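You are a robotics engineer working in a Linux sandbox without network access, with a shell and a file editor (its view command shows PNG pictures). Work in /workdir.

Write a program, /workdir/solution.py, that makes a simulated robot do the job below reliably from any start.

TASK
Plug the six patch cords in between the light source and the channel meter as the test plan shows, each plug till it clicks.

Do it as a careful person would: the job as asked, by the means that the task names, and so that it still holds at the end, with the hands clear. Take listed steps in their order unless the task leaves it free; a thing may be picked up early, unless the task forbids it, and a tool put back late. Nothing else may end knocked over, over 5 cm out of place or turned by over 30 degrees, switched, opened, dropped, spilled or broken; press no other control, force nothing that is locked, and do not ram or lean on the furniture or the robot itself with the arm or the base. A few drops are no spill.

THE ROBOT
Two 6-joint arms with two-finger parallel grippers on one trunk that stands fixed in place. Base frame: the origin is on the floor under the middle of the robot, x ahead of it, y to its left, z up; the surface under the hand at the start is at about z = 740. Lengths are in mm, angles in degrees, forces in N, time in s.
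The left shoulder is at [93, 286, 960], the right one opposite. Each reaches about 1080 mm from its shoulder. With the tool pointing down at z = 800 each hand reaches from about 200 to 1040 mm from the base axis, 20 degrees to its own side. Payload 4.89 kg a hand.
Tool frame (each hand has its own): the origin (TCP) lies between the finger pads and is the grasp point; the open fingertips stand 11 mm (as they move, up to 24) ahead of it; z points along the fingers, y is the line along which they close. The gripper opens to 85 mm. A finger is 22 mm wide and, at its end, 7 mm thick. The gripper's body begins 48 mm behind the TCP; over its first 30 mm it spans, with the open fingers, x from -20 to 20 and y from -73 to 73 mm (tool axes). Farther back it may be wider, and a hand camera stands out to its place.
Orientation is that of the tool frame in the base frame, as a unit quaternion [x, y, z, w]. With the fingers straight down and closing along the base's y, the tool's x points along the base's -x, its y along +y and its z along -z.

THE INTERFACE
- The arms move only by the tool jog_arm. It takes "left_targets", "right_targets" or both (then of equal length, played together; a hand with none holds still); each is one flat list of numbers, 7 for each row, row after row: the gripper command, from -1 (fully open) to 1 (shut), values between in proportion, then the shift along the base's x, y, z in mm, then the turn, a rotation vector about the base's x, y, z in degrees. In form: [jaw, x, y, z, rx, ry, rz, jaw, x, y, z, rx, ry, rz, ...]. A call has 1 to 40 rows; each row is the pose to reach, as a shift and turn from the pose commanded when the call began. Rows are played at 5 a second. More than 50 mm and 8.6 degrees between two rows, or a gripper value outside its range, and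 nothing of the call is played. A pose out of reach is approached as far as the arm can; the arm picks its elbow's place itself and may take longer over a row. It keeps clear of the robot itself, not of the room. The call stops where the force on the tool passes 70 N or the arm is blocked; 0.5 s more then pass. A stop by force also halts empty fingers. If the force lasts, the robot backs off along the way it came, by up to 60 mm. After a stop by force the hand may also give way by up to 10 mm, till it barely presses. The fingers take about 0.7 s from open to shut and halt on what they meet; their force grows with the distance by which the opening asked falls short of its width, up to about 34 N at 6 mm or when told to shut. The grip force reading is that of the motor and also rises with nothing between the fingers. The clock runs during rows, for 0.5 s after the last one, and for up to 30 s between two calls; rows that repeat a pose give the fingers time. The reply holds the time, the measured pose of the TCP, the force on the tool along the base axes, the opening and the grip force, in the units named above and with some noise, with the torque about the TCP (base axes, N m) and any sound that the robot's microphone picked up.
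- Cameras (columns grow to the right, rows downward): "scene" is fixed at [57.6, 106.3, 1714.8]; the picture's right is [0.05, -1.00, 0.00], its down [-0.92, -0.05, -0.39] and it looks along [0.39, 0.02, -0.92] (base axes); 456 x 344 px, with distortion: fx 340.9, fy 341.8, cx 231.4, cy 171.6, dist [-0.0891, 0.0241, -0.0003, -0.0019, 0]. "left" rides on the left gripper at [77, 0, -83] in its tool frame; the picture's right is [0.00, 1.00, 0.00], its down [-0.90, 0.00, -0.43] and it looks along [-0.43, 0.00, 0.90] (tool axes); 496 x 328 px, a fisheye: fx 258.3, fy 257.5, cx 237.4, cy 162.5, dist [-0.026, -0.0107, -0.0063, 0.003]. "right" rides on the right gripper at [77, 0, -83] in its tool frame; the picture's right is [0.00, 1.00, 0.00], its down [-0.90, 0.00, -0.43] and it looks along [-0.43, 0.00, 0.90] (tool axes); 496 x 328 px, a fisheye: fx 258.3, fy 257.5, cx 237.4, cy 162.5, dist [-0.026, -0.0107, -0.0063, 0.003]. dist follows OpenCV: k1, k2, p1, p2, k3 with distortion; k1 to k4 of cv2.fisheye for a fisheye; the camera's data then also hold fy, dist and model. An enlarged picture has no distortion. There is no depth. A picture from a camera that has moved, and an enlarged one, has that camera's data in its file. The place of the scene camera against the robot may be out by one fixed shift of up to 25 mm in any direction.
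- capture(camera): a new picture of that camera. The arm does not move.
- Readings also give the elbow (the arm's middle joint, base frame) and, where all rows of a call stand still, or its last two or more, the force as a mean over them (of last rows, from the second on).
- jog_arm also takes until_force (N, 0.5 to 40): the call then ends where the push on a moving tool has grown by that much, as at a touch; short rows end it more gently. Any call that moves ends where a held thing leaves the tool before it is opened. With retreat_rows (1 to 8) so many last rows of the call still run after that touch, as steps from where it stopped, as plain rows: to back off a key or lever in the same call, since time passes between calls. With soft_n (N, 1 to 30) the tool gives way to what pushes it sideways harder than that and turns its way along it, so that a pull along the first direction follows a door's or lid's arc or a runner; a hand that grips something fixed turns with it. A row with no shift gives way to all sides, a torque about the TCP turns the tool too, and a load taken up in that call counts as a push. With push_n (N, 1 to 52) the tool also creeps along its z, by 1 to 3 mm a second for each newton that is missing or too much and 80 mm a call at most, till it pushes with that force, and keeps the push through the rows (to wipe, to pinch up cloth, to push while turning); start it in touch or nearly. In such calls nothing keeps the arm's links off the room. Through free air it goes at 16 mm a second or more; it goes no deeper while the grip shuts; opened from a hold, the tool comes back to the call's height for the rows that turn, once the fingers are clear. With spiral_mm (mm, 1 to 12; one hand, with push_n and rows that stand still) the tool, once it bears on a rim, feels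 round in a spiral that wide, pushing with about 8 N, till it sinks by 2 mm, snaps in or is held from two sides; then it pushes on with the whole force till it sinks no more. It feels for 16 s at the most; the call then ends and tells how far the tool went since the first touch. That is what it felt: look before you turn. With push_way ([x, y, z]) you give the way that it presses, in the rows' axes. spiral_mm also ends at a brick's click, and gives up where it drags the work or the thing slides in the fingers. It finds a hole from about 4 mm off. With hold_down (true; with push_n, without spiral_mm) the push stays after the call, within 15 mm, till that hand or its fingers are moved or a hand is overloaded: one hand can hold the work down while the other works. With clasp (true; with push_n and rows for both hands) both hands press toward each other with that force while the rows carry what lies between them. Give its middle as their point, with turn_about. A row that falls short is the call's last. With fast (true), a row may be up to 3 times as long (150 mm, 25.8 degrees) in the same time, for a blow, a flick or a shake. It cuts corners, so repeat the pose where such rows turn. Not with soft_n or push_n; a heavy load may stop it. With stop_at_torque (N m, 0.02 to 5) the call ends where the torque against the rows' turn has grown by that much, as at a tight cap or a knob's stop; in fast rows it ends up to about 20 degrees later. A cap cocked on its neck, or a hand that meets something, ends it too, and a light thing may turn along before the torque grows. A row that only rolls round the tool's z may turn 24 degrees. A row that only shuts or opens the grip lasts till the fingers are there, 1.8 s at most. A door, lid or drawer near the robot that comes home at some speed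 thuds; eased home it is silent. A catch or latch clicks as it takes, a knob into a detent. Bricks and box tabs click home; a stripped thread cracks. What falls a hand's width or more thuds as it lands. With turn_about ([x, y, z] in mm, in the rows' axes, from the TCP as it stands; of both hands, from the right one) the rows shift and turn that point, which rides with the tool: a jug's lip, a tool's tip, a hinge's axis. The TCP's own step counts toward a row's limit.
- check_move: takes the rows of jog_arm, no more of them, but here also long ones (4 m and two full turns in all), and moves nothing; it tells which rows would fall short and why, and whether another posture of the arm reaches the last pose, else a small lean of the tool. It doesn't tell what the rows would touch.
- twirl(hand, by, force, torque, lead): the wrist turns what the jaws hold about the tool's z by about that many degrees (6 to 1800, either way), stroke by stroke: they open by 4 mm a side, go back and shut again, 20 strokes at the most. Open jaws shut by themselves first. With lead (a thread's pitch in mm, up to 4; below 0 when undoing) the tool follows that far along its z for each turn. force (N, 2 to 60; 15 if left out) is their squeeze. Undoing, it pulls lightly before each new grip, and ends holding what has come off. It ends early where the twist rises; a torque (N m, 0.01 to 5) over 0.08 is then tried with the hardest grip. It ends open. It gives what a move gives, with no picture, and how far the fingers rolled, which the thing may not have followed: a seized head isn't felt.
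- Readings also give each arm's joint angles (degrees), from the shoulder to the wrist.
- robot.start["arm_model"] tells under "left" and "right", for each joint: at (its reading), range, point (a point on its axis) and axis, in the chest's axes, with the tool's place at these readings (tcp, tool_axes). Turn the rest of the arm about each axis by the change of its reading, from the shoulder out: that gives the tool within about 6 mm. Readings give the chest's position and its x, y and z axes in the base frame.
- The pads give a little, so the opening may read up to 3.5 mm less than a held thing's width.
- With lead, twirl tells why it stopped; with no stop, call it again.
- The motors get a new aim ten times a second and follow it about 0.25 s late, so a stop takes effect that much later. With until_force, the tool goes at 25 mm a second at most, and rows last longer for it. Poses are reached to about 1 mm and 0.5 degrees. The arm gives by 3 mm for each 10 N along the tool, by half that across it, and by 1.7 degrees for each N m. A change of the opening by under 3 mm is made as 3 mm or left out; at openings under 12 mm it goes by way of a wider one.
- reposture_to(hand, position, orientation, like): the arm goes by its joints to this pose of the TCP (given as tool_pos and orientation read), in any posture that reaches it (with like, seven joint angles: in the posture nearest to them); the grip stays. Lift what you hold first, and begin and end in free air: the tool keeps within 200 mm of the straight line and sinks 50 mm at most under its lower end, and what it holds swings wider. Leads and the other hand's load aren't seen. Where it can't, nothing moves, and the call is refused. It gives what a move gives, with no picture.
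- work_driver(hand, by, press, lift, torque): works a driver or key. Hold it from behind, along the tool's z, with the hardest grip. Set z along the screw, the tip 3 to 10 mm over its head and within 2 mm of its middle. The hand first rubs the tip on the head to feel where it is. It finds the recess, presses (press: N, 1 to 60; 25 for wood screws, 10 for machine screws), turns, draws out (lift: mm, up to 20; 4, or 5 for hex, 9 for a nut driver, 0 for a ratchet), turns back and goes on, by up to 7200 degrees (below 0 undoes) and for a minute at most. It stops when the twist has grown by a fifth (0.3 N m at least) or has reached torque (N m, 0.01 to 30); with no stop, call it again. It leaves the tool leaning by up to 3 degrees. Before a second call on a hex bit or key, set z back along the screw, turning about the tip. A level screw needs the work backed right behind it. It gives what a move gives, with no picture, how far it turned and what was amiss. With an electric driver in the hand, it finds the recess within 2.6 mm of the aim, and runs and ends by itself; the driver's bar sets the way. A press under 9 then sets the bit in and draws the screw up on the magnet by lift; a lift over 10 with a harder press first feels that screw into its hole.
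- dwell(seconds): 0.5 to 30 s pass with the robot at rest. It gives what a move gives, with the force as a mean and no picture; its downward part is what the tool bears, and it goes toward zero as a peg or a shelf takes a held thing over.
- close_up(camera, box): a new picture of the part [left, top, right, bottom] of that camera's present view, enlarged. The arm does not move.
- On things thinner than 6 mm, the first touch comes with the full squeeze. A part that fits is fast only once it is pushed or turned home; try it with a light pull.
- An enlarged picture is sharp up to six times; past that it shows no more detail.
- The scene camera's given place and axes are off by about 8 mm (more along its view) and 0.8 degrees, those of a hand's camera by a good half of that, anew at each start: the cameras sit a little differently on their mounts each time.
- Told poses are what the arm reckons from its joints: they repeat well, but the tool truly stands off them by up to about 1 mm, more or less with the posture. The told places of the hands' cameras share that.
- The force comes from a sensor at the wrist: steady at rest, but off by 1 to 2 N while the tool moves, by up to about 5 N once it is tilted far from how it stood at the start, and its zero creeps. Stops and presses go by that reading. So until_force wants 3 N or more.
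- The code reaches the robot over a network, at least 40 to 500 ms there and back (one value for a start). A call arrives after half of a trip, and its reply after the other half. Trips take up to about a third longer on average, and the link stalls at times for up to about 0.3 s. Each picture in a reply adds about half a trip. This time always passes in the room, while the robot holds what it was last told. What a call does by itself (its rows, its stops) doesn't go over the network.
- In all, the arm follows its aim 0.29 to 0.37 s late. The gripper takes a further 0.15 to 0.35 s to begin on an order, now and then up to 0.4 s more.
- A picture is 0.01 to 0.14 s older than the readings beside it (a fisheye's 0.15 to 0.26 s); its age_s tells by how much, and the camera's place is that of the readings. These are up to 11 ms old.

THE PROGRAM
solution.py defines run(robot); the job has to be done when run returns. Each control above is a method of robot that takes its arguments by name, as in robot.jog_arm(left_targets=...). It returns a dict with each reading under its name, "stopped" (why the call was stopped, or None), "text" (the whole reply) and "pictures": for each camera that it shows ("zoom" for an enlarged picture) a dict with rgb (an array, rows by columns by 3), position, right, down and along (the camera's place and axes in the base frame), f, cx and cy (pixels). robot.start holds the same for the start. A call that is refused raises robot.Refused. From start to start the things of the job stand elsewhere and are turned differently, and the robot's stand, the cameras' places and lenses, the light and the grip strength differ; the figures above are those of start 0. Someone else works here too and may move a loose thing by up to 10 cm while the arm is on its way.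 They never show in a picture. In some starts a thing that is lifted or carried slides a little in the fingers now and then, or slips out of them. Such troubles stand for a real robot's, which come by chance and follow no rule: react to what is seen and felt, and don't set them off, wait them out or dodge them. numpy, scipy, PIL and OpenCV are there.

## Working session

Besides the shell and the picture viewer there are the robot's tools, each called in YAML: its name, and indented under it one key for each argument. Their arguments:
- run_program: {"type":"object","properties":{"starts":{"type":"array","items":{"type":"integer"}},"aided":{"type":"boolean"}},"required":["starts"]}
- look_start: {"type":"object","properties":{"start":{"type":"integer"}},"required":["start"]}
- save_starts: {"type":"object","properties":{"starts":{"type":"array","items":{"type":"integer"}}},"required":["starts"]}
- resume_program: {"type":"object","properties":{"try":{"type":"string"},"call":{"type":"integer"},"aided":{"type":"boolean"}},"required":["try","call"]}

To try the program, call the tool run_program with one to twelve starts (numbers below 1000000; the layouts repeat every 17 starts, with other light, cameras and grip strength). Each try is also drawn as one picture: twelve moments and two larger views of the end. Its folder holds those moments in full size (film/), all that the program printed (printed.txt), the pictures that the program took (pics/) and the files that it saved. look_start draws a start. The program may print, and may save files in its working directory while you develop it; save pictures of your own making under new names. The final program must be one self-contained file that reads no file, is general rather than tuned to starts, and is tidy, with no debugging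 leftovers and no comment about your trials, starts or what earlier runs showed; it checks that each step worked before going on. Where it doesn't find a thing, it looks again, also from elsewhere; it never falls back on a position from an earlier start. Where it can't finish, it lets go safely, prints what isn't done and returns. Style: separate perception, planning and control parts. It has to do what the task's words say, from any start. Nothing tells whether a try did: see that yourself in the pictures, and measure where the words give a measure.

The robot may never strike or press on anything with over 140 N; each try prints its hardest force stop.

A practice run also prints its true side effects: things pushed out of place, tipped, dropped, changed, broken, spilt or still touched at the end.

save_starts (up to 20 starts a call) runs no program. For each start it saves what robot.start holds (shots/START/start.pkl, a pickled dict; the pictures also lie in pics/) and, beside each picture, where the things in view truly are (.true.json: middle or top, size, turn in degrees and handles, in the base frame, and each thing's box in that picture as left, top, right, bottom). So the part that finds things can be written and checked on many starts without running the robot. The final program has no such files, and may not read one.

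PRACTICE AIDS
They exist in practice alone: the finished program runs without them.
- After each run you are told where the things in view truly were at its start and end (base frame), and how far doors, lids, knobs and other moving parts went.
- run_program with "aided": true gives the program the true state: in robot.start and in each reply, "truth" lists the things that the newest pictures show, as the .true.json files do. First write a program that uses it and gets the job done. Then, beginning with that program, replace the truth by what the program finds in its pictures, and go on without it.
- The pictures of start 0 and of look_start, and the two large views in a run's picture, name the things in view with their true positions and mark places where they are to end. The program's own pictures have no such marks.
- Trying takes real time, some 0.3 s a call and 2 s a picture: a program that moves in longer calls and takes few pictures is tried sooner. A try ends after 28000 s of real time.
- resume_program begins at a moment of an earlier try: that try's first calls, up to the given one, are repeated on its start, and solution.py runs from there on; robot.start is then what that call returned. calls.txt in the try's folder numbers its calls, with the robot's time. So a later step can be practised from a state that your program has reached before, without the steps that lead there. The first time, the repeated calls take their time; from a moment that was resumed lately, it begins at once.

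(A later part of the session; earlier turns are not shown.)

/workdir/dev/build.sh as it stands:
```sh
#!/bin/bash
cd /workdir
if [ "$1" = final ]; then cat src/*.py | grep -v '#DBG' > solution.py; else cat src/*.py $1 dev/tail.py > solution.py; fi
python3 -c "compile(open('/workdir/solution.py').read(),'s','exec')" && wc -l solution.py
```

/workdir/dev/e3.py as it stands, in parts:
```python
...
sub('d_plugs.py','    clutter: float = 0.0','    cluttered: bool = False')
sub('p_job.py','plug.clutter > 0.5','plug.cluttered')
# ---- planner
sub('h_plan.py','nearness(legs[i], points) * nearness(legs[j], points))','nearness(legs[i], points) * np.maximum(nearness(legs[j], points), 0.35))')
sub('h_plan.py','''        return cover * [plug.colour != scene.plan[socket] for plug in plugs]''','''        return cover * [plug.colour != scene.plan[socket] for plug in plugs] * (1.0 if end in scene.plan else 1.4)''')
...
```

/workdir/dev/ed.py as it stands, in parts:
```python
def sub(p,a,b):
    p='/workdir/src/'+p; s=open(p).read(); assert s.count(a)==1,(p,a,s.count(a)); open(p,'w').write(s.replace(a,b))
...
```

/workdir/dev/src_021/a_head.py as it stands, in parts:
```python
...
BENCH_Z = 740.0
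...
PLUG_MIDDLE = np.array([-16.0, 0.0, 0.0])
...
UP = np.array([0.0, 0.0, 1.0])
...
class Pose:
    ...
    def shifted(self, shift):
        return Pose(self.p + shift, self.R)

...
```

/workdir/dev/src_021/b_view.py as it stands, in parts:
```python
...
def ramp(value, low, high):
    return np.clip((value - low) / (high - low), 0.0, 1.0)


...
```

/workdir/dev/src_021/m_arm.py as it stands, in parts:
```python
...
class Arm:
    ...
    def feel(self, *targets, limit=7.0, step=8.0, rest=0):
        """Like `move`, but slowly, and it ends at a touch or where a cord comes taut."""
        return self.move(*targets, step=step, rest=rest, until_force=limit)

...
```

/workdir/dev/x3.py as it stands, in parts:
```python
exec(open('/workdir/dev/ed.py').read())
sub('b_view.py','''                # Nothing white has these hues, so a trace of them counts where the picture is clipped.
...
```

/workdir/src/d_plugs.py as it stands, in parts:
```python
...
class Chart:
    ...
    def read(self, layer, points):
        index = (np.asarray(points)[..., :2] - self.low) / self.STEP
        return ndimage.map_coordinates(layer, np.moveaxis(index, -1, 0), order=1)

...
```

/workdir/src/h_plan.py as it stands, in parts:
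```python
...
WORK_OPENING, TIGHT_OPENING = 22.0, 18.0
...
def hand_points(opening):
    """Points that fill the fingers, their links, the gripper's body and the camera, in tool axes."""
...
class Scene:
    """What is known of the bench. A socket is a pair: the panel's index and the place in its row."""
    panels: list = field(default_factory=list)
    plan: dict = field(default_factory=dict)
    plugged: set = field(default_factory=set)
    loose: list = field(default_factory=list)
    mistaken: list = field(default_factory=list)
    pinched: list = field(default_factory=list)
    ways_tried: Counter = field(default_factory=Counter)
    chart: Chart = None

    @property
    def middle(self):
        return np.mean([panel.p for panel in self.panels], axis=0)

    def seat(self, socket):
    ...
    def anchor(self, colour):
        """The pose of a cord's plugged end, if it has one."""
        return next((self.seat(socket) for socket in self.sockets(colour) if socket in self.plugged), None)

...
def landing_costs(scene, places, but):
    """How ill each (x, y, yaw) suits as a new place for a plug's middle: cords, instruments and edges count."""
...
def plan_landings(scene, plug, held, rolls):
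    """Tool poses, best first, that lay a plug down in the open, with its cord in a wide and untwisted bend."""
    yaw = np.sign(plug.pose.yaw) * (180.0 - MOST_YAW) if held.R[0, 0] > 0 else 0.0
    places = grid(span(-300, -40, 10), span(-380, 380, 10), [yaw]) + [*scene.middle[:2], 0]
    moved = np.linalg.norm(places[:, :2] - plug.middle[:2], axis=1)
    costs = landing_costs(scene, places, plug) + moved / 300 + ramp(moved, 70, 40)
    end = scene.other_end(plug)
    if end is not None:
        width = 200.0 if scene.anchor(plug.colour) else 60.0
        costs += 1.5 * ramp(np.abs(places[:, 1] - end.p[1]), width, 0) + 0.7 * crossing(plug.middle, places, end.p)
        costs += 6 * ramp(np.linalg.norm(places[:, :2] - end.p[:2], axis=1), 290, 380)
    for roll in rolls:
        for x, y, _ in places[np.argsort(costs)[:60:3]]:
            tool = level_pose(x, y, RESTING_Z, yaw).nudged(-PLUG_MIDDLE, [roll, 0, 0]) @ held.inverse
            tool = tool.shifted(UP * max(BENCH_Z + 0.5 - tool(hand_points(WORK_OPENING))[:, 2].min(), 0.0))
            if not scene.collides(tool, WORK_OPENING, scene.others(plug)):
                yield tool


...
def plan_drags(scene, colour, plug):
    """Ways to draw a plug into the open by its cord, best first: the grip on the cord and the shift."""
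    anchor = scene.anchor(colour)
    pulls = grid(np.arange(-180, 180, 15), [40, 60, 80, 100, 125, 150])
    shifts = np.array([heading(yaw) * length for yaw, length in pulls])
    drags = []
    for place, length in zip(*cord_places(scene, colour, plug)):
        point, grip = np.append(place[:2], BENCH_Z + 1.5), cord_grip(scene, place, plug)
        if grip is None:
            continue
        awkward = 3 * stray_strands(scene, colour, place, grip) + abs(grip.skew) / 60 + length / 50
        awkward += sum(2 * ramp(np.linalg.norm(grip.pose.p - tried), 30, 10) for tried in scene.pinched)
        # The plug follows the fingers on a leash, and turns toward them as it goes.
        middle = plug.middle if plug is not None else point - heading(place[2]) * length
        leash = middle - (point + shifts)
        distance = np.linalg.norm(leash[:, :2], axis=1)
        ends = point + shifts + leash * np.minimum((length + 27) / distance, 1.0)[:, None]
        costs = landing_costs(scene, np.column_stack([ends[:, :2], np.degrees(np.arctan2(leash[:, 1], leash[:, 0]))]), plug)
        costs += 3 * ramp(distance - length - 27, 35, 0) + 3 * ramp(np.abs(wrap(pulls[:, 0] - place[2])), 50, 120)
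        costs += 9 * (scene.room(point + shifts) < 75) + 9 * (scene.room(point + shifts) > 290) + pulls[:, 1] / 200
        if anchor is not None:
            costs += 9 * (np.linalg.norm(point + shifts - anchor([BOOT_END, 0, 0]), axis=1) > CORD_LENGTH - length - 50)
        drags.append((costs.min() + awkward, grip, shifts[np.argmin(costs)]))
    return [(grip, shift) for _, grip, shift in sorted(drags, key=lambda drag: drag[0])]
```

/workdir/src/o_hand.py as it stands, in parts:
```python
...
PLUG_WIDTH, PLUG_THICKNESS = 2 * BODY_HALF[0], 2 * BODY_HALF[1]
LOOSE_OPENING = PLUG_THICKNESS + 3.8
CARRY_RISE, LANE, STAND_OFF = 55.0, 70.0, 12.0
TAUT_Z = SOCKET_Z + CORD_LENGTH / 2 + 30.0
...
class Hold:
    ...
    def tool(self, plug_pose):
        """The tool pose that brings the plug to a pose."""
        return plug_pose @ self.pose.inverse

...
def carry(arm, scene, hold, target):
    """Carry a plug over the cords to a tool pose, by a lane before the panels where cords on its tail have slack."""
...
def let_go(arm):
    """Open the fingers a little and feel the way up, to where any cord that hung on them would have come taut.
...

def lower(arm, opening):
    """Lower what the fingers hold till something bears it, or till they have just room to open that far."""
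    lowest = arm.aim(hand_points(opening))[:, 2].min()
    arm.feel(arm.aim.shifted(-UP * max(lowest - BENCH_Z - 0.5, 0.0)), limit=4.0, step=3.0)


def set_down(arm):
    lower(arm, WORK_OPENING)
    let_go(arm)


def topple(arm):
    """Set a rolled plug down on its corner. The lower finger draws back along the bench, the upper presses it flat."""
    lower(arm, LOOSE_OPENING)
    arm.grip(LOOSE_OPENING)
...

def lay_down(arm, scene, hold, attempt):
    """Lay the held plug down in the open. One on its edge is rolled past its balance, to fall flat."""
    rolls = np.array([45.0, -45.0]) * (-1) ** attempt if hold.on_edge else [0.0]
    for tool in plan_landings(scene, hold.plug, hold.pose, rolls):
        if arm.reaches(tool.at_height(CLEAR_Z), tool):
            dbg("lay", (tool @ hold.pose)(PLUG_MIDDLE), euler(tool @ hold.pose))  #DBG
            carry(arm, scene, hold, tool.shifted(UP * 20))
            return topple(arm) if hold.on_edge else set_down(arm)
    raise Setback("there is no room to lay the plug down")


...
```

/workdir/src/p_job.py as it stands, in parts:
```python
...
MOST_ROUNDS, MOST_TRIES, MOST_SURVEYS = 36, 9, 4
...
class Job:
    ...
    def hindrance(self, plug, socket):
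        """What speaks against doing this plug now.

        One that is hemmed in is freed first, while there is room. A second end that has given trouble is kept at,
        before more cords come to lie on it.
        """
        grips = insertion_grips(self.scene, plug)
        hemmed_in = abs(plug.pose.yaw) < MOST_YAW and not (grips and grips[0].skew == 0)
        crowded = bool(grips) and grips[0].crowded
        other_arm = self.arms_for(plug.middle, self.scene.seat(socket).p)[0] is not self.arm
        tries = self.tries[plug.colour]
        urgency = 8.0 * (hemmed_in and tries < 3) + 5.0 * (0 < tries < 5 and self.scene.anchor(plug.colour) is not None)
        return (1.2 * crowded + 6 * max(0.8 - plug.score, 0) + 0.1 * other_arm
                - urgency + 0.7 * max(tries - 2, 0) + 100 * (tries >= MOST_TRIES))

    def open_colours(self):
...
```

View /workdir/runs/024_start62/film.png

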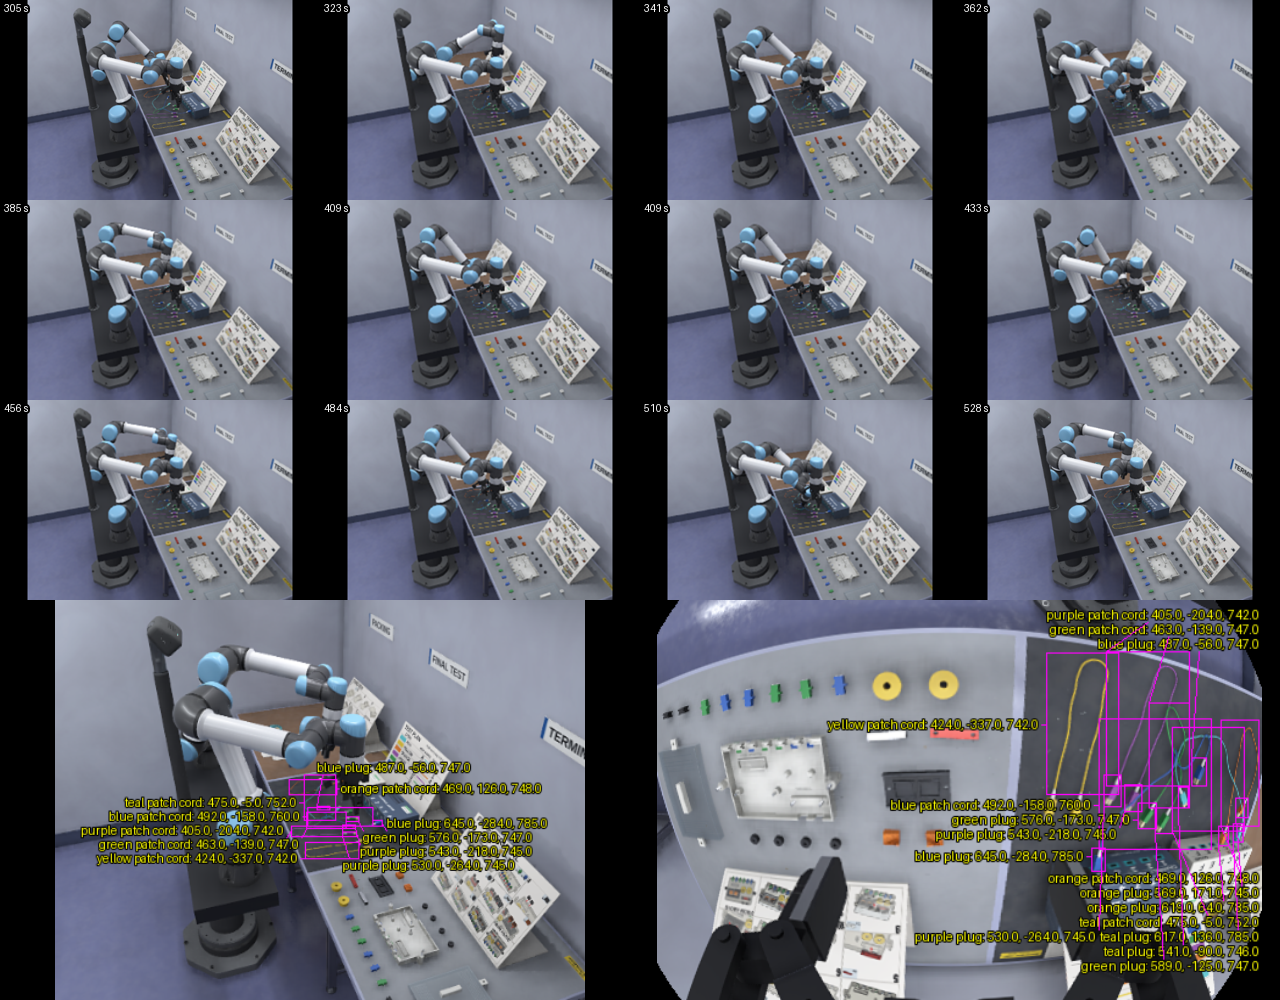

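View /workdir/v/a.png

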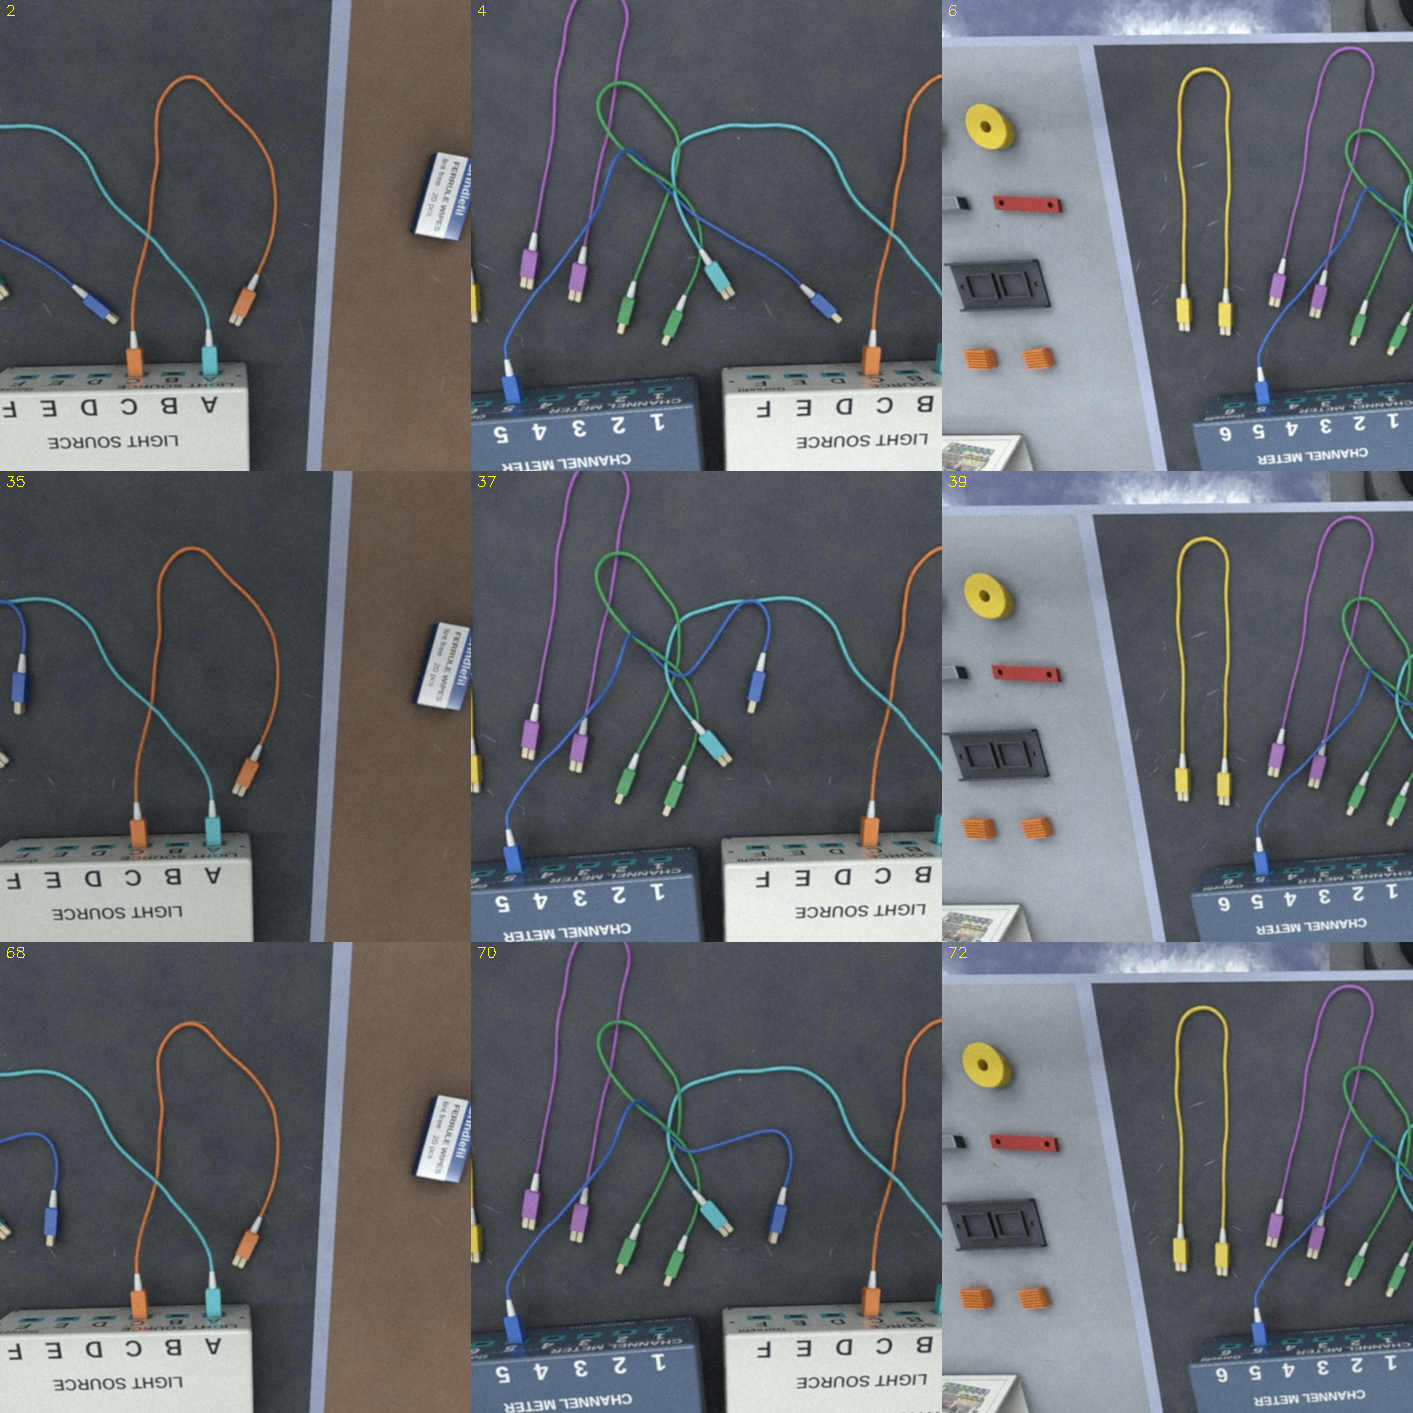

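```bash
cd /workdir && cp -r src dev/src_024 && python3 - <<'E'
exec(open('/workdir/dev/ed.py').read())
s=open('src/o_hand.py').read()
a=s.index('def lower(arm, opening):'); b=s.index('def lay_down(')
s=s[:a]+'''def set_down(arm):
    """Lower what the fingers hold till something bears it, or till they have just room to open, and let go."""
    lowest = arm.aim(hand_points(WORK_OPENING))[:, 2].min()
    arm.feel(arm.aim.shifted(-UP * max(lowest - BENCH_Z - 0.5, 0.0)), limit=4.0, step=3.0)
    let_go(arm)


'''+s[b:]
s=s.replace("LOOSE_OPENING = PLUG_THICKNESS + 3.8\n","")
s=s.replace("""            carry(arm, scene, hold, tool.shifted(UP * 20))
            return topple(arm) if hold.on_edge else set_down(arm)
""","""            scene.spots_tried.append((tool @ hold.pose)(PLUG_MIDDLE))
            carry(arm, scene, hold, tool.shifted(UP * 20))
            return set_down(arm)
""")
open('src/o_hand.py','w').write(s)
for f in ('h_plan.py','p_job.py'):
    s=open('src/'+f).read().replace('scene.pinched','scene.spots_tried').replace('    pinched: list','    spots_tried: list'); open('src/'+f,'w').write(s)
sub('h_plan.py',"""    costs = landing_costs(scene, places, plug) + moved / 300 + ramp(moved, 70, 40)
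""","""    costs = landing_costs(scene, places, plug) + moved / 300 + ramp(moved, 70, 40)
    costs += sum(1.5 * ramp(np.linalg.norm(places[:, :2] - tried[:2], axis=1), 130, 40) for tried in scene.spots_tried)
""")
sub('p_job.py',"""        urgency = 8.0 * (hemmed_in and tries < 3) + 5.0 * (0 < tries < 5 and self.scene.anchor(plug.colour) is not None)
        return (1.2 * crowded + 6 * max(0.8 - plug.score, 0) + 0.1 * other_arm
                - urgency + 0.7 * max(tries - 2, 0) + 100 * (tries >= MOST_TRIES))
""","""        urgency = 8.0 * (hemmed_in and tries < 3) + 5.0 * (0 < tries < 5 and self.scene.anchor(plug.colour) is not None)
        return (1.2 * crowded + 6 * max(0.8 - plug.score, 0) + 0.1 * other_arm
                - urgency + 0.7 * max(tries - 2, 0) + 100 * (tries >= MOST_TRIES))
""")
E
grep -n "on_edge" src/*.py | head -30; cat src/d_plugs.py
```

```text
src/d_plugs.py:35:    def on_edge(self):
src/h_plan.py:227:    poses = [grip_at(plug.middle, tool_axes(yaw + skew, tilt, roll), depth=1.5 if plug.on_edge else 4.0)
src/h_plan.py:240:    if plug.on_edge:
src/h_plan.py:268:    skim = grip.pose.at_height(grip_at(plug.middle, grip.pose.R, depth=0.0).p[2] + (12.0 if plug.on_edge else 9.7))
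src/o_hand.py:18:    on_edge: bool
src/o_hand.py:255:    rolls = np.array([45.0, -45.0]) * (-1) ** attempt if hold.on_edge else [0.0]
src/p_job.py:138:        if serves and not hold.on_edge:
# ----------------------------------------------------------------------------------------------
# Perception: plugs
# ----------------------------------------------------------------------------------------------
def slab(xs, half):
    return grid(xs, [-half[0], half[0]], [-half[1], half[1]])


def hoop(x, radius):
    angles = np.linspace(0, 2 * np.pi, 16, endpoint=False)
    return np.stack([np.full(16, x), radius * np.cos(angles), radius * np.sin(angles)], axis=1)


BODY = np.vstack([slab([0, 1.8 - BODY_LENGTH], BODY_HALF), slab([-BODY_LENGTH], (5.5, 4.2))])
TIPS = np.vstack([slab([0, TIP_LENGTH - 1.4], TIP_HALF), slab([TIP_LENGTH], (4.8, 1.6))])
BOOT = np.vstack([hoop(-BODY_LENGTH, 3.5), hoop(-31.0, 3.3), hoop(BOOT_END, 2.05)])


@dataclass(eq=False)
class Plug:
    colour: str
    pose: Pose
    score: float
    cluttered: bool = False

    @property
    def middle(self):
        return self.pose(PLUG_MIDDLE)

    @property
    def roll(self):
        """How far it is turned about its axis from lying flat, be it on one broad face or the other."""
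        return float((np.degrees(np.arctan2(self.pose.R[2, 1], self.pose.R[2, 2])) + 90) % 180 - 90)

    @property
    def on_edge(self):
        return abs(self.roll) > 55.0

    @property
    def lies_flat(self):
        return abs(self.middle[2] - RESTING_Z) < 1.3 and abs(self.pose.pitch) < 3.0 and abs(self.roll) < 10.0


def silhouette(view, pose, part):
    """Points on the outline of a convex part as the view sees it, with the directions along and out of it."""
    corners = part[cv2.convexHull(view.project(pose(part)).astype(np.float32), returnPoints=False).ravel()]
    points, along = [], []
    for a, b in zip(corners, np.roll(corners, -1, axis=0)):
        length = np.linalg.norm(b - a)
        count = max(1, int(length / 1.2))
        points += [a + (b - a) * (k + 0.5) / count for k in range(count)]
        along += [(b - a) / length] * count
    points = np.array(points)
    return points, np.array(along), points - part.mean(axis=0)


def plug_edges(view, colour, pose, reach, held):
    """The plug's outline in a view. A held plug is mirrored in the pads, so its sides are left out."""
    points, along, outward = silhouette(view, pose, BODY)
    sure = np.abs(along[:, 1]) > (0.9 if held else -1.0)
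    edges = [find_edges(view, view.tint(colour), pose, points[sure], along[sure], outward[sure], reach, 0.06)]
    off_body = view.clear_of([pose(BODY)], 3)
    for part in (TIPS, BOOT):
        points, along, outward = silhouette(view, pose, part)
        sure = view.sample(off_body, pose(points)) > 0.99
        edges.append(find_edges(view, view.pale, pose, points[sure], along[sure], outward[sure], reach, 0.05))
    return edges


def refine_plug(views, colour, pose, slack, held=False, reaches=(2.5, 1.2, 0.6)):
    """Fit a plug's pose to its outline; returns it with the share of the outline that agrees."""
    for reach in reaches:
        edges = [e for view in views for e in plug_edges(view, colour, pose, reach, held)]
        pose = fit_pose(pose, edges, slack, reach / 4, PLUG_MIDDLE)
    return pose, agreement(edges, pose)


def best_fit(views, colour, guesses, slack, held=False):
    return max((refine_plug(views, colour, guess, slack, held) for guess in guesses), key=lambda fit: fit[1])


def fit_held(view, colour, guess):
    """The pose of a plug between the pads, where it can slide and pitch."""
    slack = [2, 0.5, 2, 0, 6, 0]
    fit = refine_plug([view], colour, guess, slack, held=True)
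    if fit[1] > 0.6:
        return fit
    guesses = [guess.nudged([x, 0, z], [0, pitch, 0], PLUG_MIDDLE) for x, z, pitch in grid([-4, 0, 4], [-3, 0, 3], [-12, 0, 12])]
    return best_fit([view], colour, guesses, slack, held=True)


def plug_scores(view, own, light, places):
    """How much a plug seems to lie at each (x, y, yaw) of its middle, by the layers of its colour and of white."""
    def mean(layer, xs, ys):
        return view.sample(layer, placed(grid(xs, ys) - PLUG_MIDDLE[:2], places, RESTING_Z)).mean(axis=1)

    body = mean(own, [-24, -17, -10, -3], [-4, 0, 4]) - mean(own, [-23, -13, -3], [-12, 12]) - mean(own, [5], [-4, 4])
    tips = mean(light, [5, 8], [-4, -2, 2, 4]) - mean(light, [15], [-3, 3])
    boot = mean(light, [-32, -36, -40], [0]) - mean(light, [-33, -39], [-5.5, 5.5])
    cord_ahead = mean(own, [17, 21], span(-7, 7, 2)) - mean(own, [-49, -53], span(-7, 7, 2))
    return 0.5 * body + 0.25 * tips + 0.25 * boot - np.clip(1.5 * cord_ahead, 0.0, 0.2)


def find_plugs(view, colour, shown):
    """The plugs of one colour that lie on the bench, in the part of the view that `shown` marks."""
    scale = view.mm_per_pixel(view.on_level(view.size / 2, BENCH_Z))
    own, light = (view.colour(colour) * shown).astype(np.float32), view.light * shown
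    density, around = (cv2.GaussianBlur(own, (0, 0), width / scale) for width in (3.5, 10.0))
    blobs = density - around
    peaks = np.argwhere((density > 0.5) & (blobs > 0.2) & (blobs == ndimage.maximum_filter(blobs, int(16 / scale))))
    plugs = []
    for row, column in sorted(peaks, key=lambda peak: -blobs[tuple(peak)])[:10]:
        best = np.append(view.on_level([column, row], RESTING_Z)[:2], 0.0)
        for shifts, turns in ((span(-12.5, 12.5, 2.5), np.arange(-180, 180, 10)), (span(-2.4, 2.4, 0.8), span(-8, 8, 2))):
            places = best + grid(shifts, shifts, turns)
            scores = plug_scores(view, own, light, places)
            best = places[scores >= scores.max() - 0.01]
            best = best[np.argmin(np.linalg.norm(best - best.mean(axis=0), axis=1))]
        pose = level_pose(*best[:2], RESTING_Z, best[2]).nudged(-PLUG_MIDDLE)
        plugs.append(Plug(colour, pose, float(scores.max())))
    return distinct(plugs)


def distinct(plugs):
    """The plugs, best first, without second sightings."""
    kept = []
    for plug in sorted(plugs, key=lambda plug: -plug.score):
        if all(plug.colour != k.colour or np.linalg.norm(plug.middle - k.middle) > 11.0 for k in kept):
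            kept.append(plug)
    return kept


def measure_lying(above, behind, plug):
    """A plug's exact pose from two views; its score is the agreement. Its cord may hold it rolled or tail up."""
    def fitted(attitudes):
        guesses = [plug.pose.nudged([0, 0, rise], [0, dip, 0], PLUG_MIDDLE).nudged(twist=[roll, 0, 0])
                   for rise, dip, roll in attitudes]
        return Plug(plug.colour, *best_fit([above, behind], plug.colour, guesses, [3, 3, 3, 15, 10, 10]))

    found = fitted([(0, 0, 0)])
    if found.score < 0.7 or not found.lies_flat:
        found = fitted([(0, 0, 0), (3, 0, 0), (6, 0, 0)]
                       + [(abs(dip) / 3.2 + rise, dip, roll) for dip in (-10, 0, 11, 22)
                          for roll, rise in ((0, 0), (30, 2.6), (-30, 2.6), (60, 3.1), (-60, 3.1), (90, 1.5))])
    if found.lies_flat:
        level = level_pose(*found.pose.p[:2], RESTING_Z, found.pose.yaw)
        found.pose = refine_plug([behind], plug.colour, level, [1, 1, 0, 0, 0, 2], reaches=(1.2, 0.6))[0]
    return found


def measure_gap(view, colour, seat):
    """How far a plug stands out of its seat, or None where no plug of that colour is in it."""
    guesses = [seat.nudged([-gap, 0, 0]) for gap in (0.0, 3.5, 7.0, 10.0)]
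    pose, share = best_fit([view], colour, guesses, [3, 1, 0, 0, 0, 1])
    top = view.sample(view.tint(colour), pose(grid(span(-23, -3, 4), [-4, 0, 4], [BODY_HALF[1]])))
    dbg("gap", colour, (seat.inverse @ pose).p, share, np.mean(top > 0.15))  #DBG
    return -(seat.inverse @ pose).p[0] if share > 0.35 and np.mean(top > 0.15) > 0.5 else None


def clutter_layer(view, plug, shown, margin):
    """Where cords and other plugs are seen, leaving out the plug itself and the root of its cord."""
    own = [plug.pose(BODY), plug.pose(slab([BOOT_END - 30, BOOT_END], (6, 3)))]
    outside = view.clear_of(own, int(np.ceil(margin / view.mm_per_pixel(plug.middle))))
    layer = np.max([view.colour(name) * (outside if name == plug.colour else 1) for name in HUES], axis=0)
    return cv2.morphologyEx((layer * shown).astype(np.float32), cv2.MORPH_OPEN,
                            np.ones((max(2, int(1.3 / view.mm_per_pixel(plug.middle))),) * 2, np.uint8))


def cord_over(view, colour, pose):
    """Whether a cord of another colour hides a part of a plug's body or tips."""
    top = pose(np.vstack([grid(span(-25, 0, 1), span(-5, 5, 1), [BODY_HALF[1]]), grid(span(3, 8, 1), span(-4, 4, 1), [TIP_HALF[1]])]))
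    others = [name for name in HUES if abs(wrap(HUES[name] - HUES[colour])) > 40]
    return bool(np.mean(np.max([view.sample(view.colour(name), top) for name in others], axis=0) > 0.5) > 0.05)


class Chart:
    """The cords' colours over a part of the bench, as seen from above in one or more views."""
    STEP, STRIDE = 1.5, 6.0

    def __init__(self, views, shown, low, high):
        self.low = np.asarray(low, float)
        axes = [np.arange(a, b, self.STEP) for a, b in zip(low, high)]
        self.cells = grid(*axes, [BENCH_Z + 2.0]).reshape(len(axes[0]), len(axes[1]), 3)
        aside = [np.where(view.shows(view.project(self.cells), 2),
                          np.linalg.norm(self.cells - view.pose.p, axis=-1), np.inf) for view in views]
        nearest = np.argmin(aside, axis=0)
        self.layers = {name: np.choose(nearest, [view.sample(view.colour(name) * mask, self.cells)
                                                 for view, mask in zip(views, shown)]) for name in HUES}

    def read(self, layer, points):
        index = (np.asarray(points)[..., :2] - self.low) / self.STEP
        return ndimage.map_coordinates(layer, np.moveaxis(index, -1, 0), order=1)

    def bight(self, colour):
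        """The hindmost point of the longest thin thing of a colour: where its cord turns back."""
        mask = self.layers[colour] > 0.5
        labels, count = ndimage.label(mask & ~ndimage.binary_opening(mask, np.ones((5, 5))), np.ones((3, 3)))
        longest = 1 + np.argmax(np.bincount(labels.ravel(), minlength=2)[1:])
        return self.cells[labels == longest][0, :2] if count else self.low

    def between(self, colour, points, reaches):
        """Which points have a colour on two opposite sides, at one of these distances."""
        offsets = np.array([heading(yaw) * reach for yaw, reach in grid(np.arange(0, 180, 10), reaches)])
        sides = [self.read(self.layers[colour], points[:, None] + way * offsets) for way in (1, -1)]
        return np.minimum(*sides).max(axis=1, initial=0.0) > 0.55

    def crossings(self, upper, lower):
        """The points at which a cord of one colour lies on a cord of another; at each crossing the majority decides."""
        votes = []
        for top, bottom in ((upper, lower), (lower, upper)):
            cells = self.cells[self.layers[top] > 0.6]
            cells = cells[self.between(bottom, cells, [4.5, 7.5])]
            votes.append(cells[self.between(top, cells, [6.0])])
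        ayes, noes = (np.sum(np.linalg.norm(votes[0][:, None] - cells, axis=-1) < 14.0, axis=1) for cells in votes)
        return votes[0][ayes > 0.7 * noes]

    def trace_from(self, colour, plug_pose, length):
        return self.trace(colour, [*plug_pose([BOOT_END, 0, 0])[:2], plug_pose.yaw + 180], length)

    def trace(self, colour, start, length):
        """Places (x, y, yaw) a stride apart along a cord, from one on it. It is followed on under other cords."""
        layer = ramp(ndimage.gaussian_filter(self.layers[colour], 1.0), 0.0, 0.6)
        bends = np.array([0, -6, 6, -14, 14, -26, 26])
        paths = (np.asarray(start, float) + grid([-2, 0, 2], [-2, 0, 2], [0]))[:, None]
        scores = np.zeros(len(paths))
        for _ in range(int(length / self.STRIDE)):
            before, bend = np.repeat(np.arange(len(paths)), len(bends)), np.tile(bends, len(paths))
            places = paths[before, -1] + np.outer(bend, [0, 0, 1])
            places[:, :2] = placed(np.array([[self.STRIDE, 0.0]]), places, 0.0)[:, 0, :2]
            scores = scores[before] + self.read(layer, places) - (bend / 45.0) ** 2
            order = np.argsort(-scores)
            _, firsts = np.unique(np.rint(places[order] / [1.5, 1.5, 10]), axis=0, return_index=True)
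            kept = order[np.sort(firsts)[:600]]
            paths, scores = np.concatenate([paths[before[kept]], places[kept, None]], axis=1), scores[kept]
        return paths[0]
```

```bash
cd /workdir && dev/build.sh
```

```text
1969 solution.py
```

run_program:
  starts: [65,67,79,96,83,98,77,78]

```text
start 65: the program ran to its end; ended at 958 s after 472 calls; force stops 0; side effects: none; picture: runs/025_start65/film.png
truly, at the start (base frame, mm): orange patch cord middle [362.0, 250.0, 744.0]; orange plug middle [472.0, 334.0, 745.0], turned -69.0 degrees; orange plug middle [487.0, 292.0, 745.0], turned -81.0 degrees; blue patch cord middle [374.0, 245.0, 742.0]; blue plug middle [510.0, 235.0, 745.0], turned -102.0 degrees; blue plug middle [500.0, 189.0, 745.0], turned -103.0 degrees; teal patch cord middle [271.0, 157.0, 742.0]; teal plug middle [404.0, 192.0, 745.0], turned -85.0 degrees; teal plug middle [408.0, 144.0, 745.0], turned -85.0 degrees; green patch cord middle [313.0, 28.0, 742.0]; green plug middle [449.0, 52.0, 745.0], turned -90.0 degrees; green plug middle [449.0, 4.0, 745.0], turned -90.0 degrees; purple patch cord middle [343.0, -76.0, 742.0]; purple plug middle [478.0, -50.0, 745.0], turned -89.0 degrees; purple plug middle [479.0, -98.0, 745.0], turned -89.0 degrees; yellow patch cord middle [258.0, -106.0, 743.0]
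truly, at the end (base frame, mm): orange patch cord middle [440.0, 69.0, 771.0]; orange plug middle [514.0, -93.0, 785.0], turned -92.0 degrees; orange plug middle [548.0, 211.0, 785.0], turned -90.0 degrees; blue patch cord middle [428.0, -2.0, 762.0]; blue plug middle [513.0, -129.0, 785.0], turned -92.0 degrees; blue plug middle [547.0, 103.0, 785.0], turned -90.0 degrees; teal patch cord middle [438.0, 119.0, 762.0]; teal plug middle [550.0, 283.0, 785.0], turned -90.0 degrees; teal plug middle [515.0, -58.0, 785.0], turned -92.0 degrees; green patch cord middle [407.0, 66.0, 754.0]; green plug middle [547.0, 140.0, 785.0], turned -91.0 degrees; green plug middle [516.0, -21.0, 785.0], turned -92.0 degrees; purple patch cord middle [436.0, 12.0, 763.0]; purple plug middle [548.0, 175.0, 785.0], turned -91.0 degrees; purple plug middle [512.0, -165.0, 785.0], turned -92.0 degrees; yellow patch cord middle [422.0, 108.0, 765.0]
All six cords are plugged in as the test plan shows.
real 1462 s, in calls 1326 s

start 67: the program ran to its end; ended at 967 s after 452 calls; force stops 0; side effects: none; picture: runs/025_start67/film.png
truly, at the start (base frame, mm): orange patch cord middle [336.0, 316.0, 742.0]; orange plug middle [472.0, 336.0, 745.0], turned -92.0 degrees; orange plug middle [471.0, 288.0, 745.0], turned -92.0 degrees; blue patch cord middle [342.0, 236.0, 742.0]; blue plug middle [479.0, 222.0, 745.0], turned -106.0 degrees; blue plug middle [466.0, 175.0, 745.0], turned -106.0 degrees; teal patch cord middle [313.0, 86.0, 742.0]; teal plug middle [449.0, 112.0, 745.0], turned -89.0 degrees; teal plug middle [450.0, 64.0, 745.0], turned -89.0 degrees; green patch cord middle [314.0, 21.0, 742.0]; green plug middle [452.0, 21.0,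 745.0], turned -100.0 degrees; green plug middle [443.0, -27.0, 745.0], turned -100.0 degrees; purple patch cord middle [301.0, -92.0, 742.0]; purple plug middle [437.0, -69.0, 745.0], turned -90.0 degrees; purple plug middle [437.0, -117.0, 745.0], turned -90.0 degrees; yellow patch cord middle [333.0, -173.0, 742.0]
truly, at the end (base frame, mm): orange patch cord middle [429.0, 65.0, 773.0]; orange plug middle [519.0, -93.0, 785.0], turned -88.0 degrees; orange plug middle [532.0, 216.0, 785.0], turned -90.0 degrees; blue patch cord middle [435.0, 19.0, 764.0]; blue plug middle [520.0, -129.0, 785.0], turned -88.0 degrees; blue plug middle [531.0, 108.0, 785.0], turned -90.0 degrees; teal patch cord middle [435.0, 111.0, 768.0]; teal plug middle [533.0, 288.0, 785.0], turned -90.0 degrees; teal plug middle [518.0, -57.0, 785.0], turned -89.0 degrees; green patch cord middle [404.0, 57.0, 757.0]; green plug middle [531.0, 144.0, 785.0], turned -90.0 degrees; green plug middle [516.0, -21.0, 785.0], turned -88.0 degrees; purple patch cord middle [433.0, 7.0, 763.0]; purple plug middle [531.0, 180.0, 785.0], turned -90.0 degrees; purple plug middle [522.0, -165.0, 785.0], turned -88.0 degrees; yellow patch cord middle [420.0, 130.0, 763.0]
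All six cords are plugged in as the test plan shows.
real 1410 s, in calls 1272 s

start 79: the program ran to its end; ended at 1183 s after 566 calls; force stops 0; side effects: none; picture: runs/025_start79/film.png
truly, at the start (base frame, mm): orange patch cord middle [436.0, 207.0, 742.0]; orange plug middle [569.0, 171.0, 745.0], turned -115.0 degrees; orange plug middle [549.0, 127.0, 745.0], turned -115.0 degrees; blue patch cord middle [449.0, -31.0, 745.0]; blue plug middle [547.0, 65.0, 745.0], turned -58.0 degrees; blue plug middle [576.0, 25.0, 745.0], turned -55.0 degrees; teal patch cord middle [412.0, -37.0, 744.0]; teal plug middle [547.0, -22.0, 745.0], turned -101.0 degrees; teal plug middle [546.0, -74.0, 745.0], turned -84.0 degrees; green patch cord middle [456.0, -96.0, 743.0]; green plug middle [592.0, -115.0, 745.0], turned -106.0 degrees; green plug middle [579.0, -161.0, 745.0], turned -107.0 degrees; purple patch cord middle [405.0, -204.0, 742.0]; purple plug middle [543.0, -218.0, 745.0], turned -106.0 degrees; purple plug middle [530.0, -264.0, 745.0], turned -106.0 degrees; yellow patch cord middle [424.0, -337.0, 742.0]
truly, at the end (base frame, mm): orange patch cord middle [532.0, -91.0, 770.0]; orange plug middle [642.0, -248.0, 785.0], turned -85.0 degrees; orange plug middle [619.0, 64.0, 785.0], turned -89.0 degrees; blue patch cord middle [547.0, -163.0, 764.0]; blue plug middle [645.0, -285.0, 785.0], turned -85.0 degrees; blue plug middle [622.0, -43.0, 785.0], turned -91.0 degrees; teal patch cord middle [553.0, -50.0, 771.0]; teal plug middle [617.0, 136.0, 785.0], turned -88.0 degrees; teal plug middle [639.0, -212.0, 785.0], turned -86.0 degrees; green patch cord middle [538.0, -113.0, 771.0]; green plug middle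 [621.0, -8.0, 785.0], turned 93.0 degrees; green plug middle [636.0, -176.0, 785.0], turned -88.0 degrees; purple patch cord middle [541.0, -150.0, 763.0]; purple plug middle [620.0, 28.0, 785.0], turned -88.0 degrees; purple plug middle [648.0, -320.0, 785.0], turned -86.0 degrees; yellow patch cord middle [526.0, -34.0, 764.0]
All six cords are plugged in as the test plan shows.
real 2073 s, in calls 1915 s

start 96: the program ran to its end; ended at 1191 s after 550 calls; force stops 0; side effects: none; picture: runs/025_start96/film.png
truly, at the start (base frame, mm): orange patch cord middle [436.0, 207.0, 742.0]; orange plug middle [569.0, 171.0, 745.0], turned -115.0 degrees; orange plug middle [548.0, 127.0, 745.0], turned -115.0 degrees; blue patch cord middle [449.0, -31.0, 745.0]; blue plug middle [547.0, 65.0, 745.0], turned -58.0 degrees; blue plug middle [576.0, 26.0, 745.0], turned -55.0 degrees; teal patch cord middle [412.0, -37.0, 744.0]; teal plug middle [547.0, -22.0, 745.0], turned -101.0 degrees; teal plug middle [546.0, -73.0, 745.0], turned -84.0 degrees; green patch cord middle [456.0, -96.0, 743.0]; green plug middle [592.0, -115.0, 745.0], turned -106.0 degrees; green plug middle [579.0, -161.0, 745.0], turned -107.0 degrees; purple patch cord middle [406.0, -204.0, 742.0]; purple plug middle [543.0, -218.0, 745.0], turned -106.0 degrees; purple plug middle [530.0, -264.0, 745.0], turned -106.0 degrees; yellow patch cord middle [424.0, -337.0, 742.0]
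truly, at the end (base frame, mm): orange patch cord middle [530.0, -87.0, 763.0]; orange plug middle [642.0, -248.0, 785.0], turned -86.0 degrees; orange plug middle [619.0, 65.0, 785.0], turned -88.0 degrees; blue patch cord middle [551.0, -133.0, 766.0]; blue plug middle [645.0, -283.0, 785.0], turned -87.0 degrees; blue plug middle [622.0, -43.0, 785.0], turned -89.0 degrees; teal patch cord middle [541.0, -45.0, 765.0]; teal plug middle [617.0, 136.0, 785.0], turned -87.0 degrees; teal plug middle [639.0, -212.0, 785.0], turned -85.0 degrees; green patch cord middle [543.0, -96.0, 763.0]; green plug middle [621.0, -8.0, 785.0], turned -88.0 degrees; green plug middle [637.0, -176.0, 785.0], turned -85.0 degrees; purple patch cord middle [543.0, -154.0, 765.0]; purple plug middle [620.0, 28.0, 785.0], turned -88.0 degrees; purple plug middle [648.0, -320.0, 785.0], turned -86.0 degrees; yellow patch cord middle [521.0, -37.0, 767.0]
All six cords are plugged in as the test plan shows.
real 1931 s, in calls 1765 s

start 83: the program ran to its end; ended at 1202 s after 509 calls; force stops 0; side effects: none; picture: runs/025_start83/film.png
truly, at the start (base frame, mm): orange patch cord middle [316.0, 233.0, 742.0]; orange plug middle [453.0, 253.0, 745.0], turned -92.0 degrees; orange plug middle [451.0, 205.0, 745.0], turned -92.0 degrees; blue patch cord middle [357.0, 114.0, 743.0]; blue plug middle [487.0, 159.0, 745.0], turned -81.0 degrees; blue plug middle [495.0, 112.0, 745.0], turned -82.0 degrees; teal patch cord middle [362.0, 72.0, 742.0]; teal plug middle [500.0, 69.0, 745.0], turned -101.0 degrees; teal plug middle [490.0, 22.0, 745.0], turned -102.0 degrees; green patch cord middle [294.0, -65.0, 743.0]; green plug middle [423.0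, -19.0, 745.0], turned -83.0 degrees; green plug middle [433.0, -66.0, 746.0], turned -83.0 degrees; purple patch cord middle [342.0, -85.0, 743.0]; purple plug middle [476.0, -116.0, 745.0], turned -113.0 degrees; purple plug middle [458.0, -161.0, 745.0], turned -112.0 degrees; yellow patch cord middle [323.0, -288.0, 742.0]
truly, at the end (base frame, mm): orange patch cord middle [436.0, 9.0, 767.0]; orange plug middle [521.0, -153.0, 785.0], turned -99.0 degrees; orange plug middle [534.0, 158.0, 785.0], turned -90.0 degrees; blue patch cord middle [407.0, -52.0, 756.0]; blue plug middle [534.0, 50.0, 785.0], turned -90.0 degrees; blue plug middle [515.0, -188.0, 785.0], turned -99.0 degrees; teal patch cord middle [496.0, 44.0, 766.0]; teal plug middle [534.0, 229.0, 785.0], turned -89.0 degrees; teal plug middle [526.0, -117.0, 785.0], turned -98.0 degrees; green patch cord middle [435.0, 2.0, 764.0]; green plug middle [534.0, 86.0, 785.0], turned -91.0 degrees; green plug middle [531.0, -81.0, 785.0], turned -99.0 degrees; purple patch cord middle [439.0, -46.0, 769.0]; purple plug middle [534.0, 122.0, 785.0], turned -89.0 degrees; purple plug middle [510.0, -223.0, 785.0], turned -99.0 degrees; yellow patch cord middle [427.0, 42.0, 773.0]
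All six cords are plugged in as the test plan shows.
real 1818 s, in calls 1677 s

start 98: the program ran to its end; ended at 932 s after 452 calls; force stops 0; side effects: none; picture: runs/025_start98/film.png
truly, at the start (base frame, mm): orange patch cord middle [401.0, 277.0, 743.0]; orange plug middle [506.0, 366.0, 746.0], turned -60.0 degrees; orange plug middle [530.0, 324.0, 746.0], turned -60.0 degrees; blue patch cord middle [408.0, 319.0, 742.0]; blue plug middle [536.0, 267.0, 745.0], turned -122.0 degrees; blue plug middle [511.0, 227.0, 745.0], turned -121.0 degrees; teal patch cord middle [407.0, 101.0, 742.0]; teal plug middle [530.0, 165.0, 745.0], turned -72.0 degrees; teal plug middle [543.0, 119.0, 745.0], turned -77.0 degrees; green patch cord middle [395.0, 48.0, 742.0]; green plug middle [531.0, 71.0, 745.0], turned -87.0 degrees; green plug middle [532.0, 24.0, 745.0], turned -91.0 degrees; purple patch cord middle [329.0, -87.0, 743.0]; purple plug middle [433.0, 4.0, 745.0], turned -59.0 degrees; purple plug middle [457.0, -37.0, 745.0], turned -59.0 degrees; yellow patch cord middle [335.0, -163.0, 742.0]
truly, at the end (base frame, mm): orange patch cord middle [499.0, 99.0, 760.0]; orange plug middle [594.0, -45.0, 785.0], turned -93.0 degrees; orange plug middle [584.0, 258.0, 785.0], turned -89.0 degrees; blue patch cord middle [493.0, 64.0, 761.0]; blue plug middle [593.0, -81.0, 785.0], turned -93.0 degrees; blue plug middle [584.0, 150.0, 785.0], turned -90.0 degrees; teal patch cord middle [497.0, 147.0, 762.0]; teal plug middle [584.0, 330.0, 785.0], turned -89.0 degrees; teal plug middle [595.0, -9.0, 785.0], turned -92.0 degrees; green patch cord middle [471.0, 80.0, 755.0]; green plug middle [584.0, 186.0, 785.0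], turned -89.0 degrees; green plug middle [596.0, 27.0, 785.0], turned -92.0 degrees; purple patch cord middle [492.0, 50.0, 762.0]; purple plug middle [584.0, 222.0, 785.0], turned -90.0 degrees; purple plug middle [592.0, -117.0, 785.0], turned -92.0 degrees; yellow patch cord middle [486.0, 174.0, 764.0]
All six cords are plugged in as the test plan shows.
real 1512 s, in calls 1380 s

start 77: the program ran to its end; ended at 1033 s after 482 calls; force stops 0; side effects: none; picture: runs/025_start77/film.png
truly, at the start (base frame, mm): orange patch cord middle [463.0, 320.0, 742.0]; orange plug middle [599.0, 343.0, 745.0], turned -90.0 degrees; orange plug middle [599.0, 295.0, 745.0], turned -90.0 degrees; blue patch cord middle [353.0, 189.0, 742.0]; blue plug middle [483.0, 236.0, 745.0], turned -80.0 degrees; blue plug middle [491.0, 189.0, 745.0], turned -80.0 degrees; teal patch cord middle [356.0, 57.0, 742.0]; teal plug middle [493.0, 74.0, 745.0], turned -93.0 degrees; teal plug middle [491.0, 26.0, 745.0], turned -93.0 degrees; green patch cord middle [323.0, -12.0, 742.0]; green plug middle [461.0, -11.0, 745.0], turned -99.0 degrees; green plug middle [453.0, -58.0, 745.0], turned -99.0 degrees; purple patch cord middle [297.0, -172.0, 743.0]; purple plug middle [420.0, -114.0, 745.0], turned -70.0 degrees; purple plug middle [430.0, -154.0, 745.0], turned -93.0 degrees; yellow patch cord middle [326.0, -212.0, 742.0]
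truly, at the end (base frame, mm): orange patch cord middle [422.0, 19.0, 764.0]; orange plug middle [520.0, -148.0, 785.0], turned -96.0 degrees; orange plug middle [531.0, 158.0, 785.0], turned -88.0 degrees; blue patch cord middle [426.0, -21.0, 763.0]; blue plug middle [517.0, -183.0, 785.0], turned -96.0 degrees; blue plug middle [533.0, 50.0, 785.0], turned -89.0 degrees; teal patch cord middle [433.0, 54.0, 758.0]; teal plug middle [529.0, 230.0, 785.0], turned -88.0 degrees; teal plug middle [524.0, -111.0, 785.0], turned -97.0 degrees; green patch cord middle [405.0, 11.0, 755.0]; green plug middle [533.0, 86.0, 785.0], turned -89.0 degrees; green plug middle [528.0, -76.0, 785.0], turned -96.0 degrees; purple patch cord middle [429.0, -52.0, 764.0]; purple plug middle [532.0, 122.0, 785.0], turned -88.0 degrees; purple plug middle [513.0, -219.0, 785.0], turned -96.0 degrees; yellow patch cord middle [427.0, 75.0, 760.0]
All six cords are plugged in as the test plan shows.
real 1513 s, in calls 1388 s

start 78: the program ran to its end; ended at 1041 s after 485 calls; force stops 0; side effects: none; picture: runs/025_start78/film.png
truly, at the start (base frame, mm): orange patch cord middle [476.0, 302.0, 742.0]; orange plug middle [607.0, 344.0, 745.0], turned -82.0 degrees; orange plug middle [614.0, 297.0, 745.0], turned -82.0 degrees; blue patch cord middle [369.0, 231.0, 742.0]; blue plug middle [507.0, 233.0, 745.0], turned -99.0 degrees; blue plug middle [499.0, 186.0, 745.0], turned -99.0 degrees; teal patch cord middle [384.0, 31.0, 742.0]; teal plug middle [502.0, 102.0, 745.0], turned -70.0 degrees; teal plug middle [519.0, 57.0, 745.0], turned -68.0 degrees; green patch cord middle [276.0, -20.0, 742.0]; green plug middle [414.0, -21.0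, 746.0], turned -97.0 degrees; green plug middle [405.0, -67.0, 745.0], turned -101.0 degrees; purple patch cord middle [293.0, -136.0, 743.0]; purple plug middle [432.0, -113.0, 745.0], turned -86.0 degrees; purple plug middle [424.0, -159.0, 745.0], turned -98.0 degrees; yellow patch cord middle [306.0, -193.0, 742.0]
truly, at the end (base frame, mm): orange patch cord middle [454.0, 15.0, 763.0]; orange plug middle [550.0, 158.0, 785.0], turned -89.0 degrees; orange plug middle [523.0, -144.0, 785.0], turned -100.0 degrees; blue patch cord middle [426.0, -31.0, 765.0]; blue plug middle [517.0, -179.0, 785.0], turned -100.0 degrees; blue plug middle [550.0, 50.0, 785.0], turned -90.0 degrees; teal patch cord middle [479.0, 59.0, 771.0]; teal plug middle [550.0, 230.0, 785.0], turned -89.0 degrees; teal plug middle [529.0, -109.0, 785.0], turned -100.0 degrees; green patch cord middle [434.0, 27.0, 754.0]; green plug middle [535.0, -73.0, 785.0], turned -101.0 degrees; green plug middle [550.0, 86.0, 785.0], turned -89.0 degrees; purple patch cord middle [434.0, -38.0, 760.0]; purple plug middle [550.0, 122.0, 785.0], turned -89.0 degrees; purple plug middle [511.0, -215.0, 785.0], turned -101.0 degrees; yellow patch cord middle [441.0, 81.0, 763.0]
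All six cords are plugged in as the test plan shows.
real 1590 s, in calls 1446 s
```

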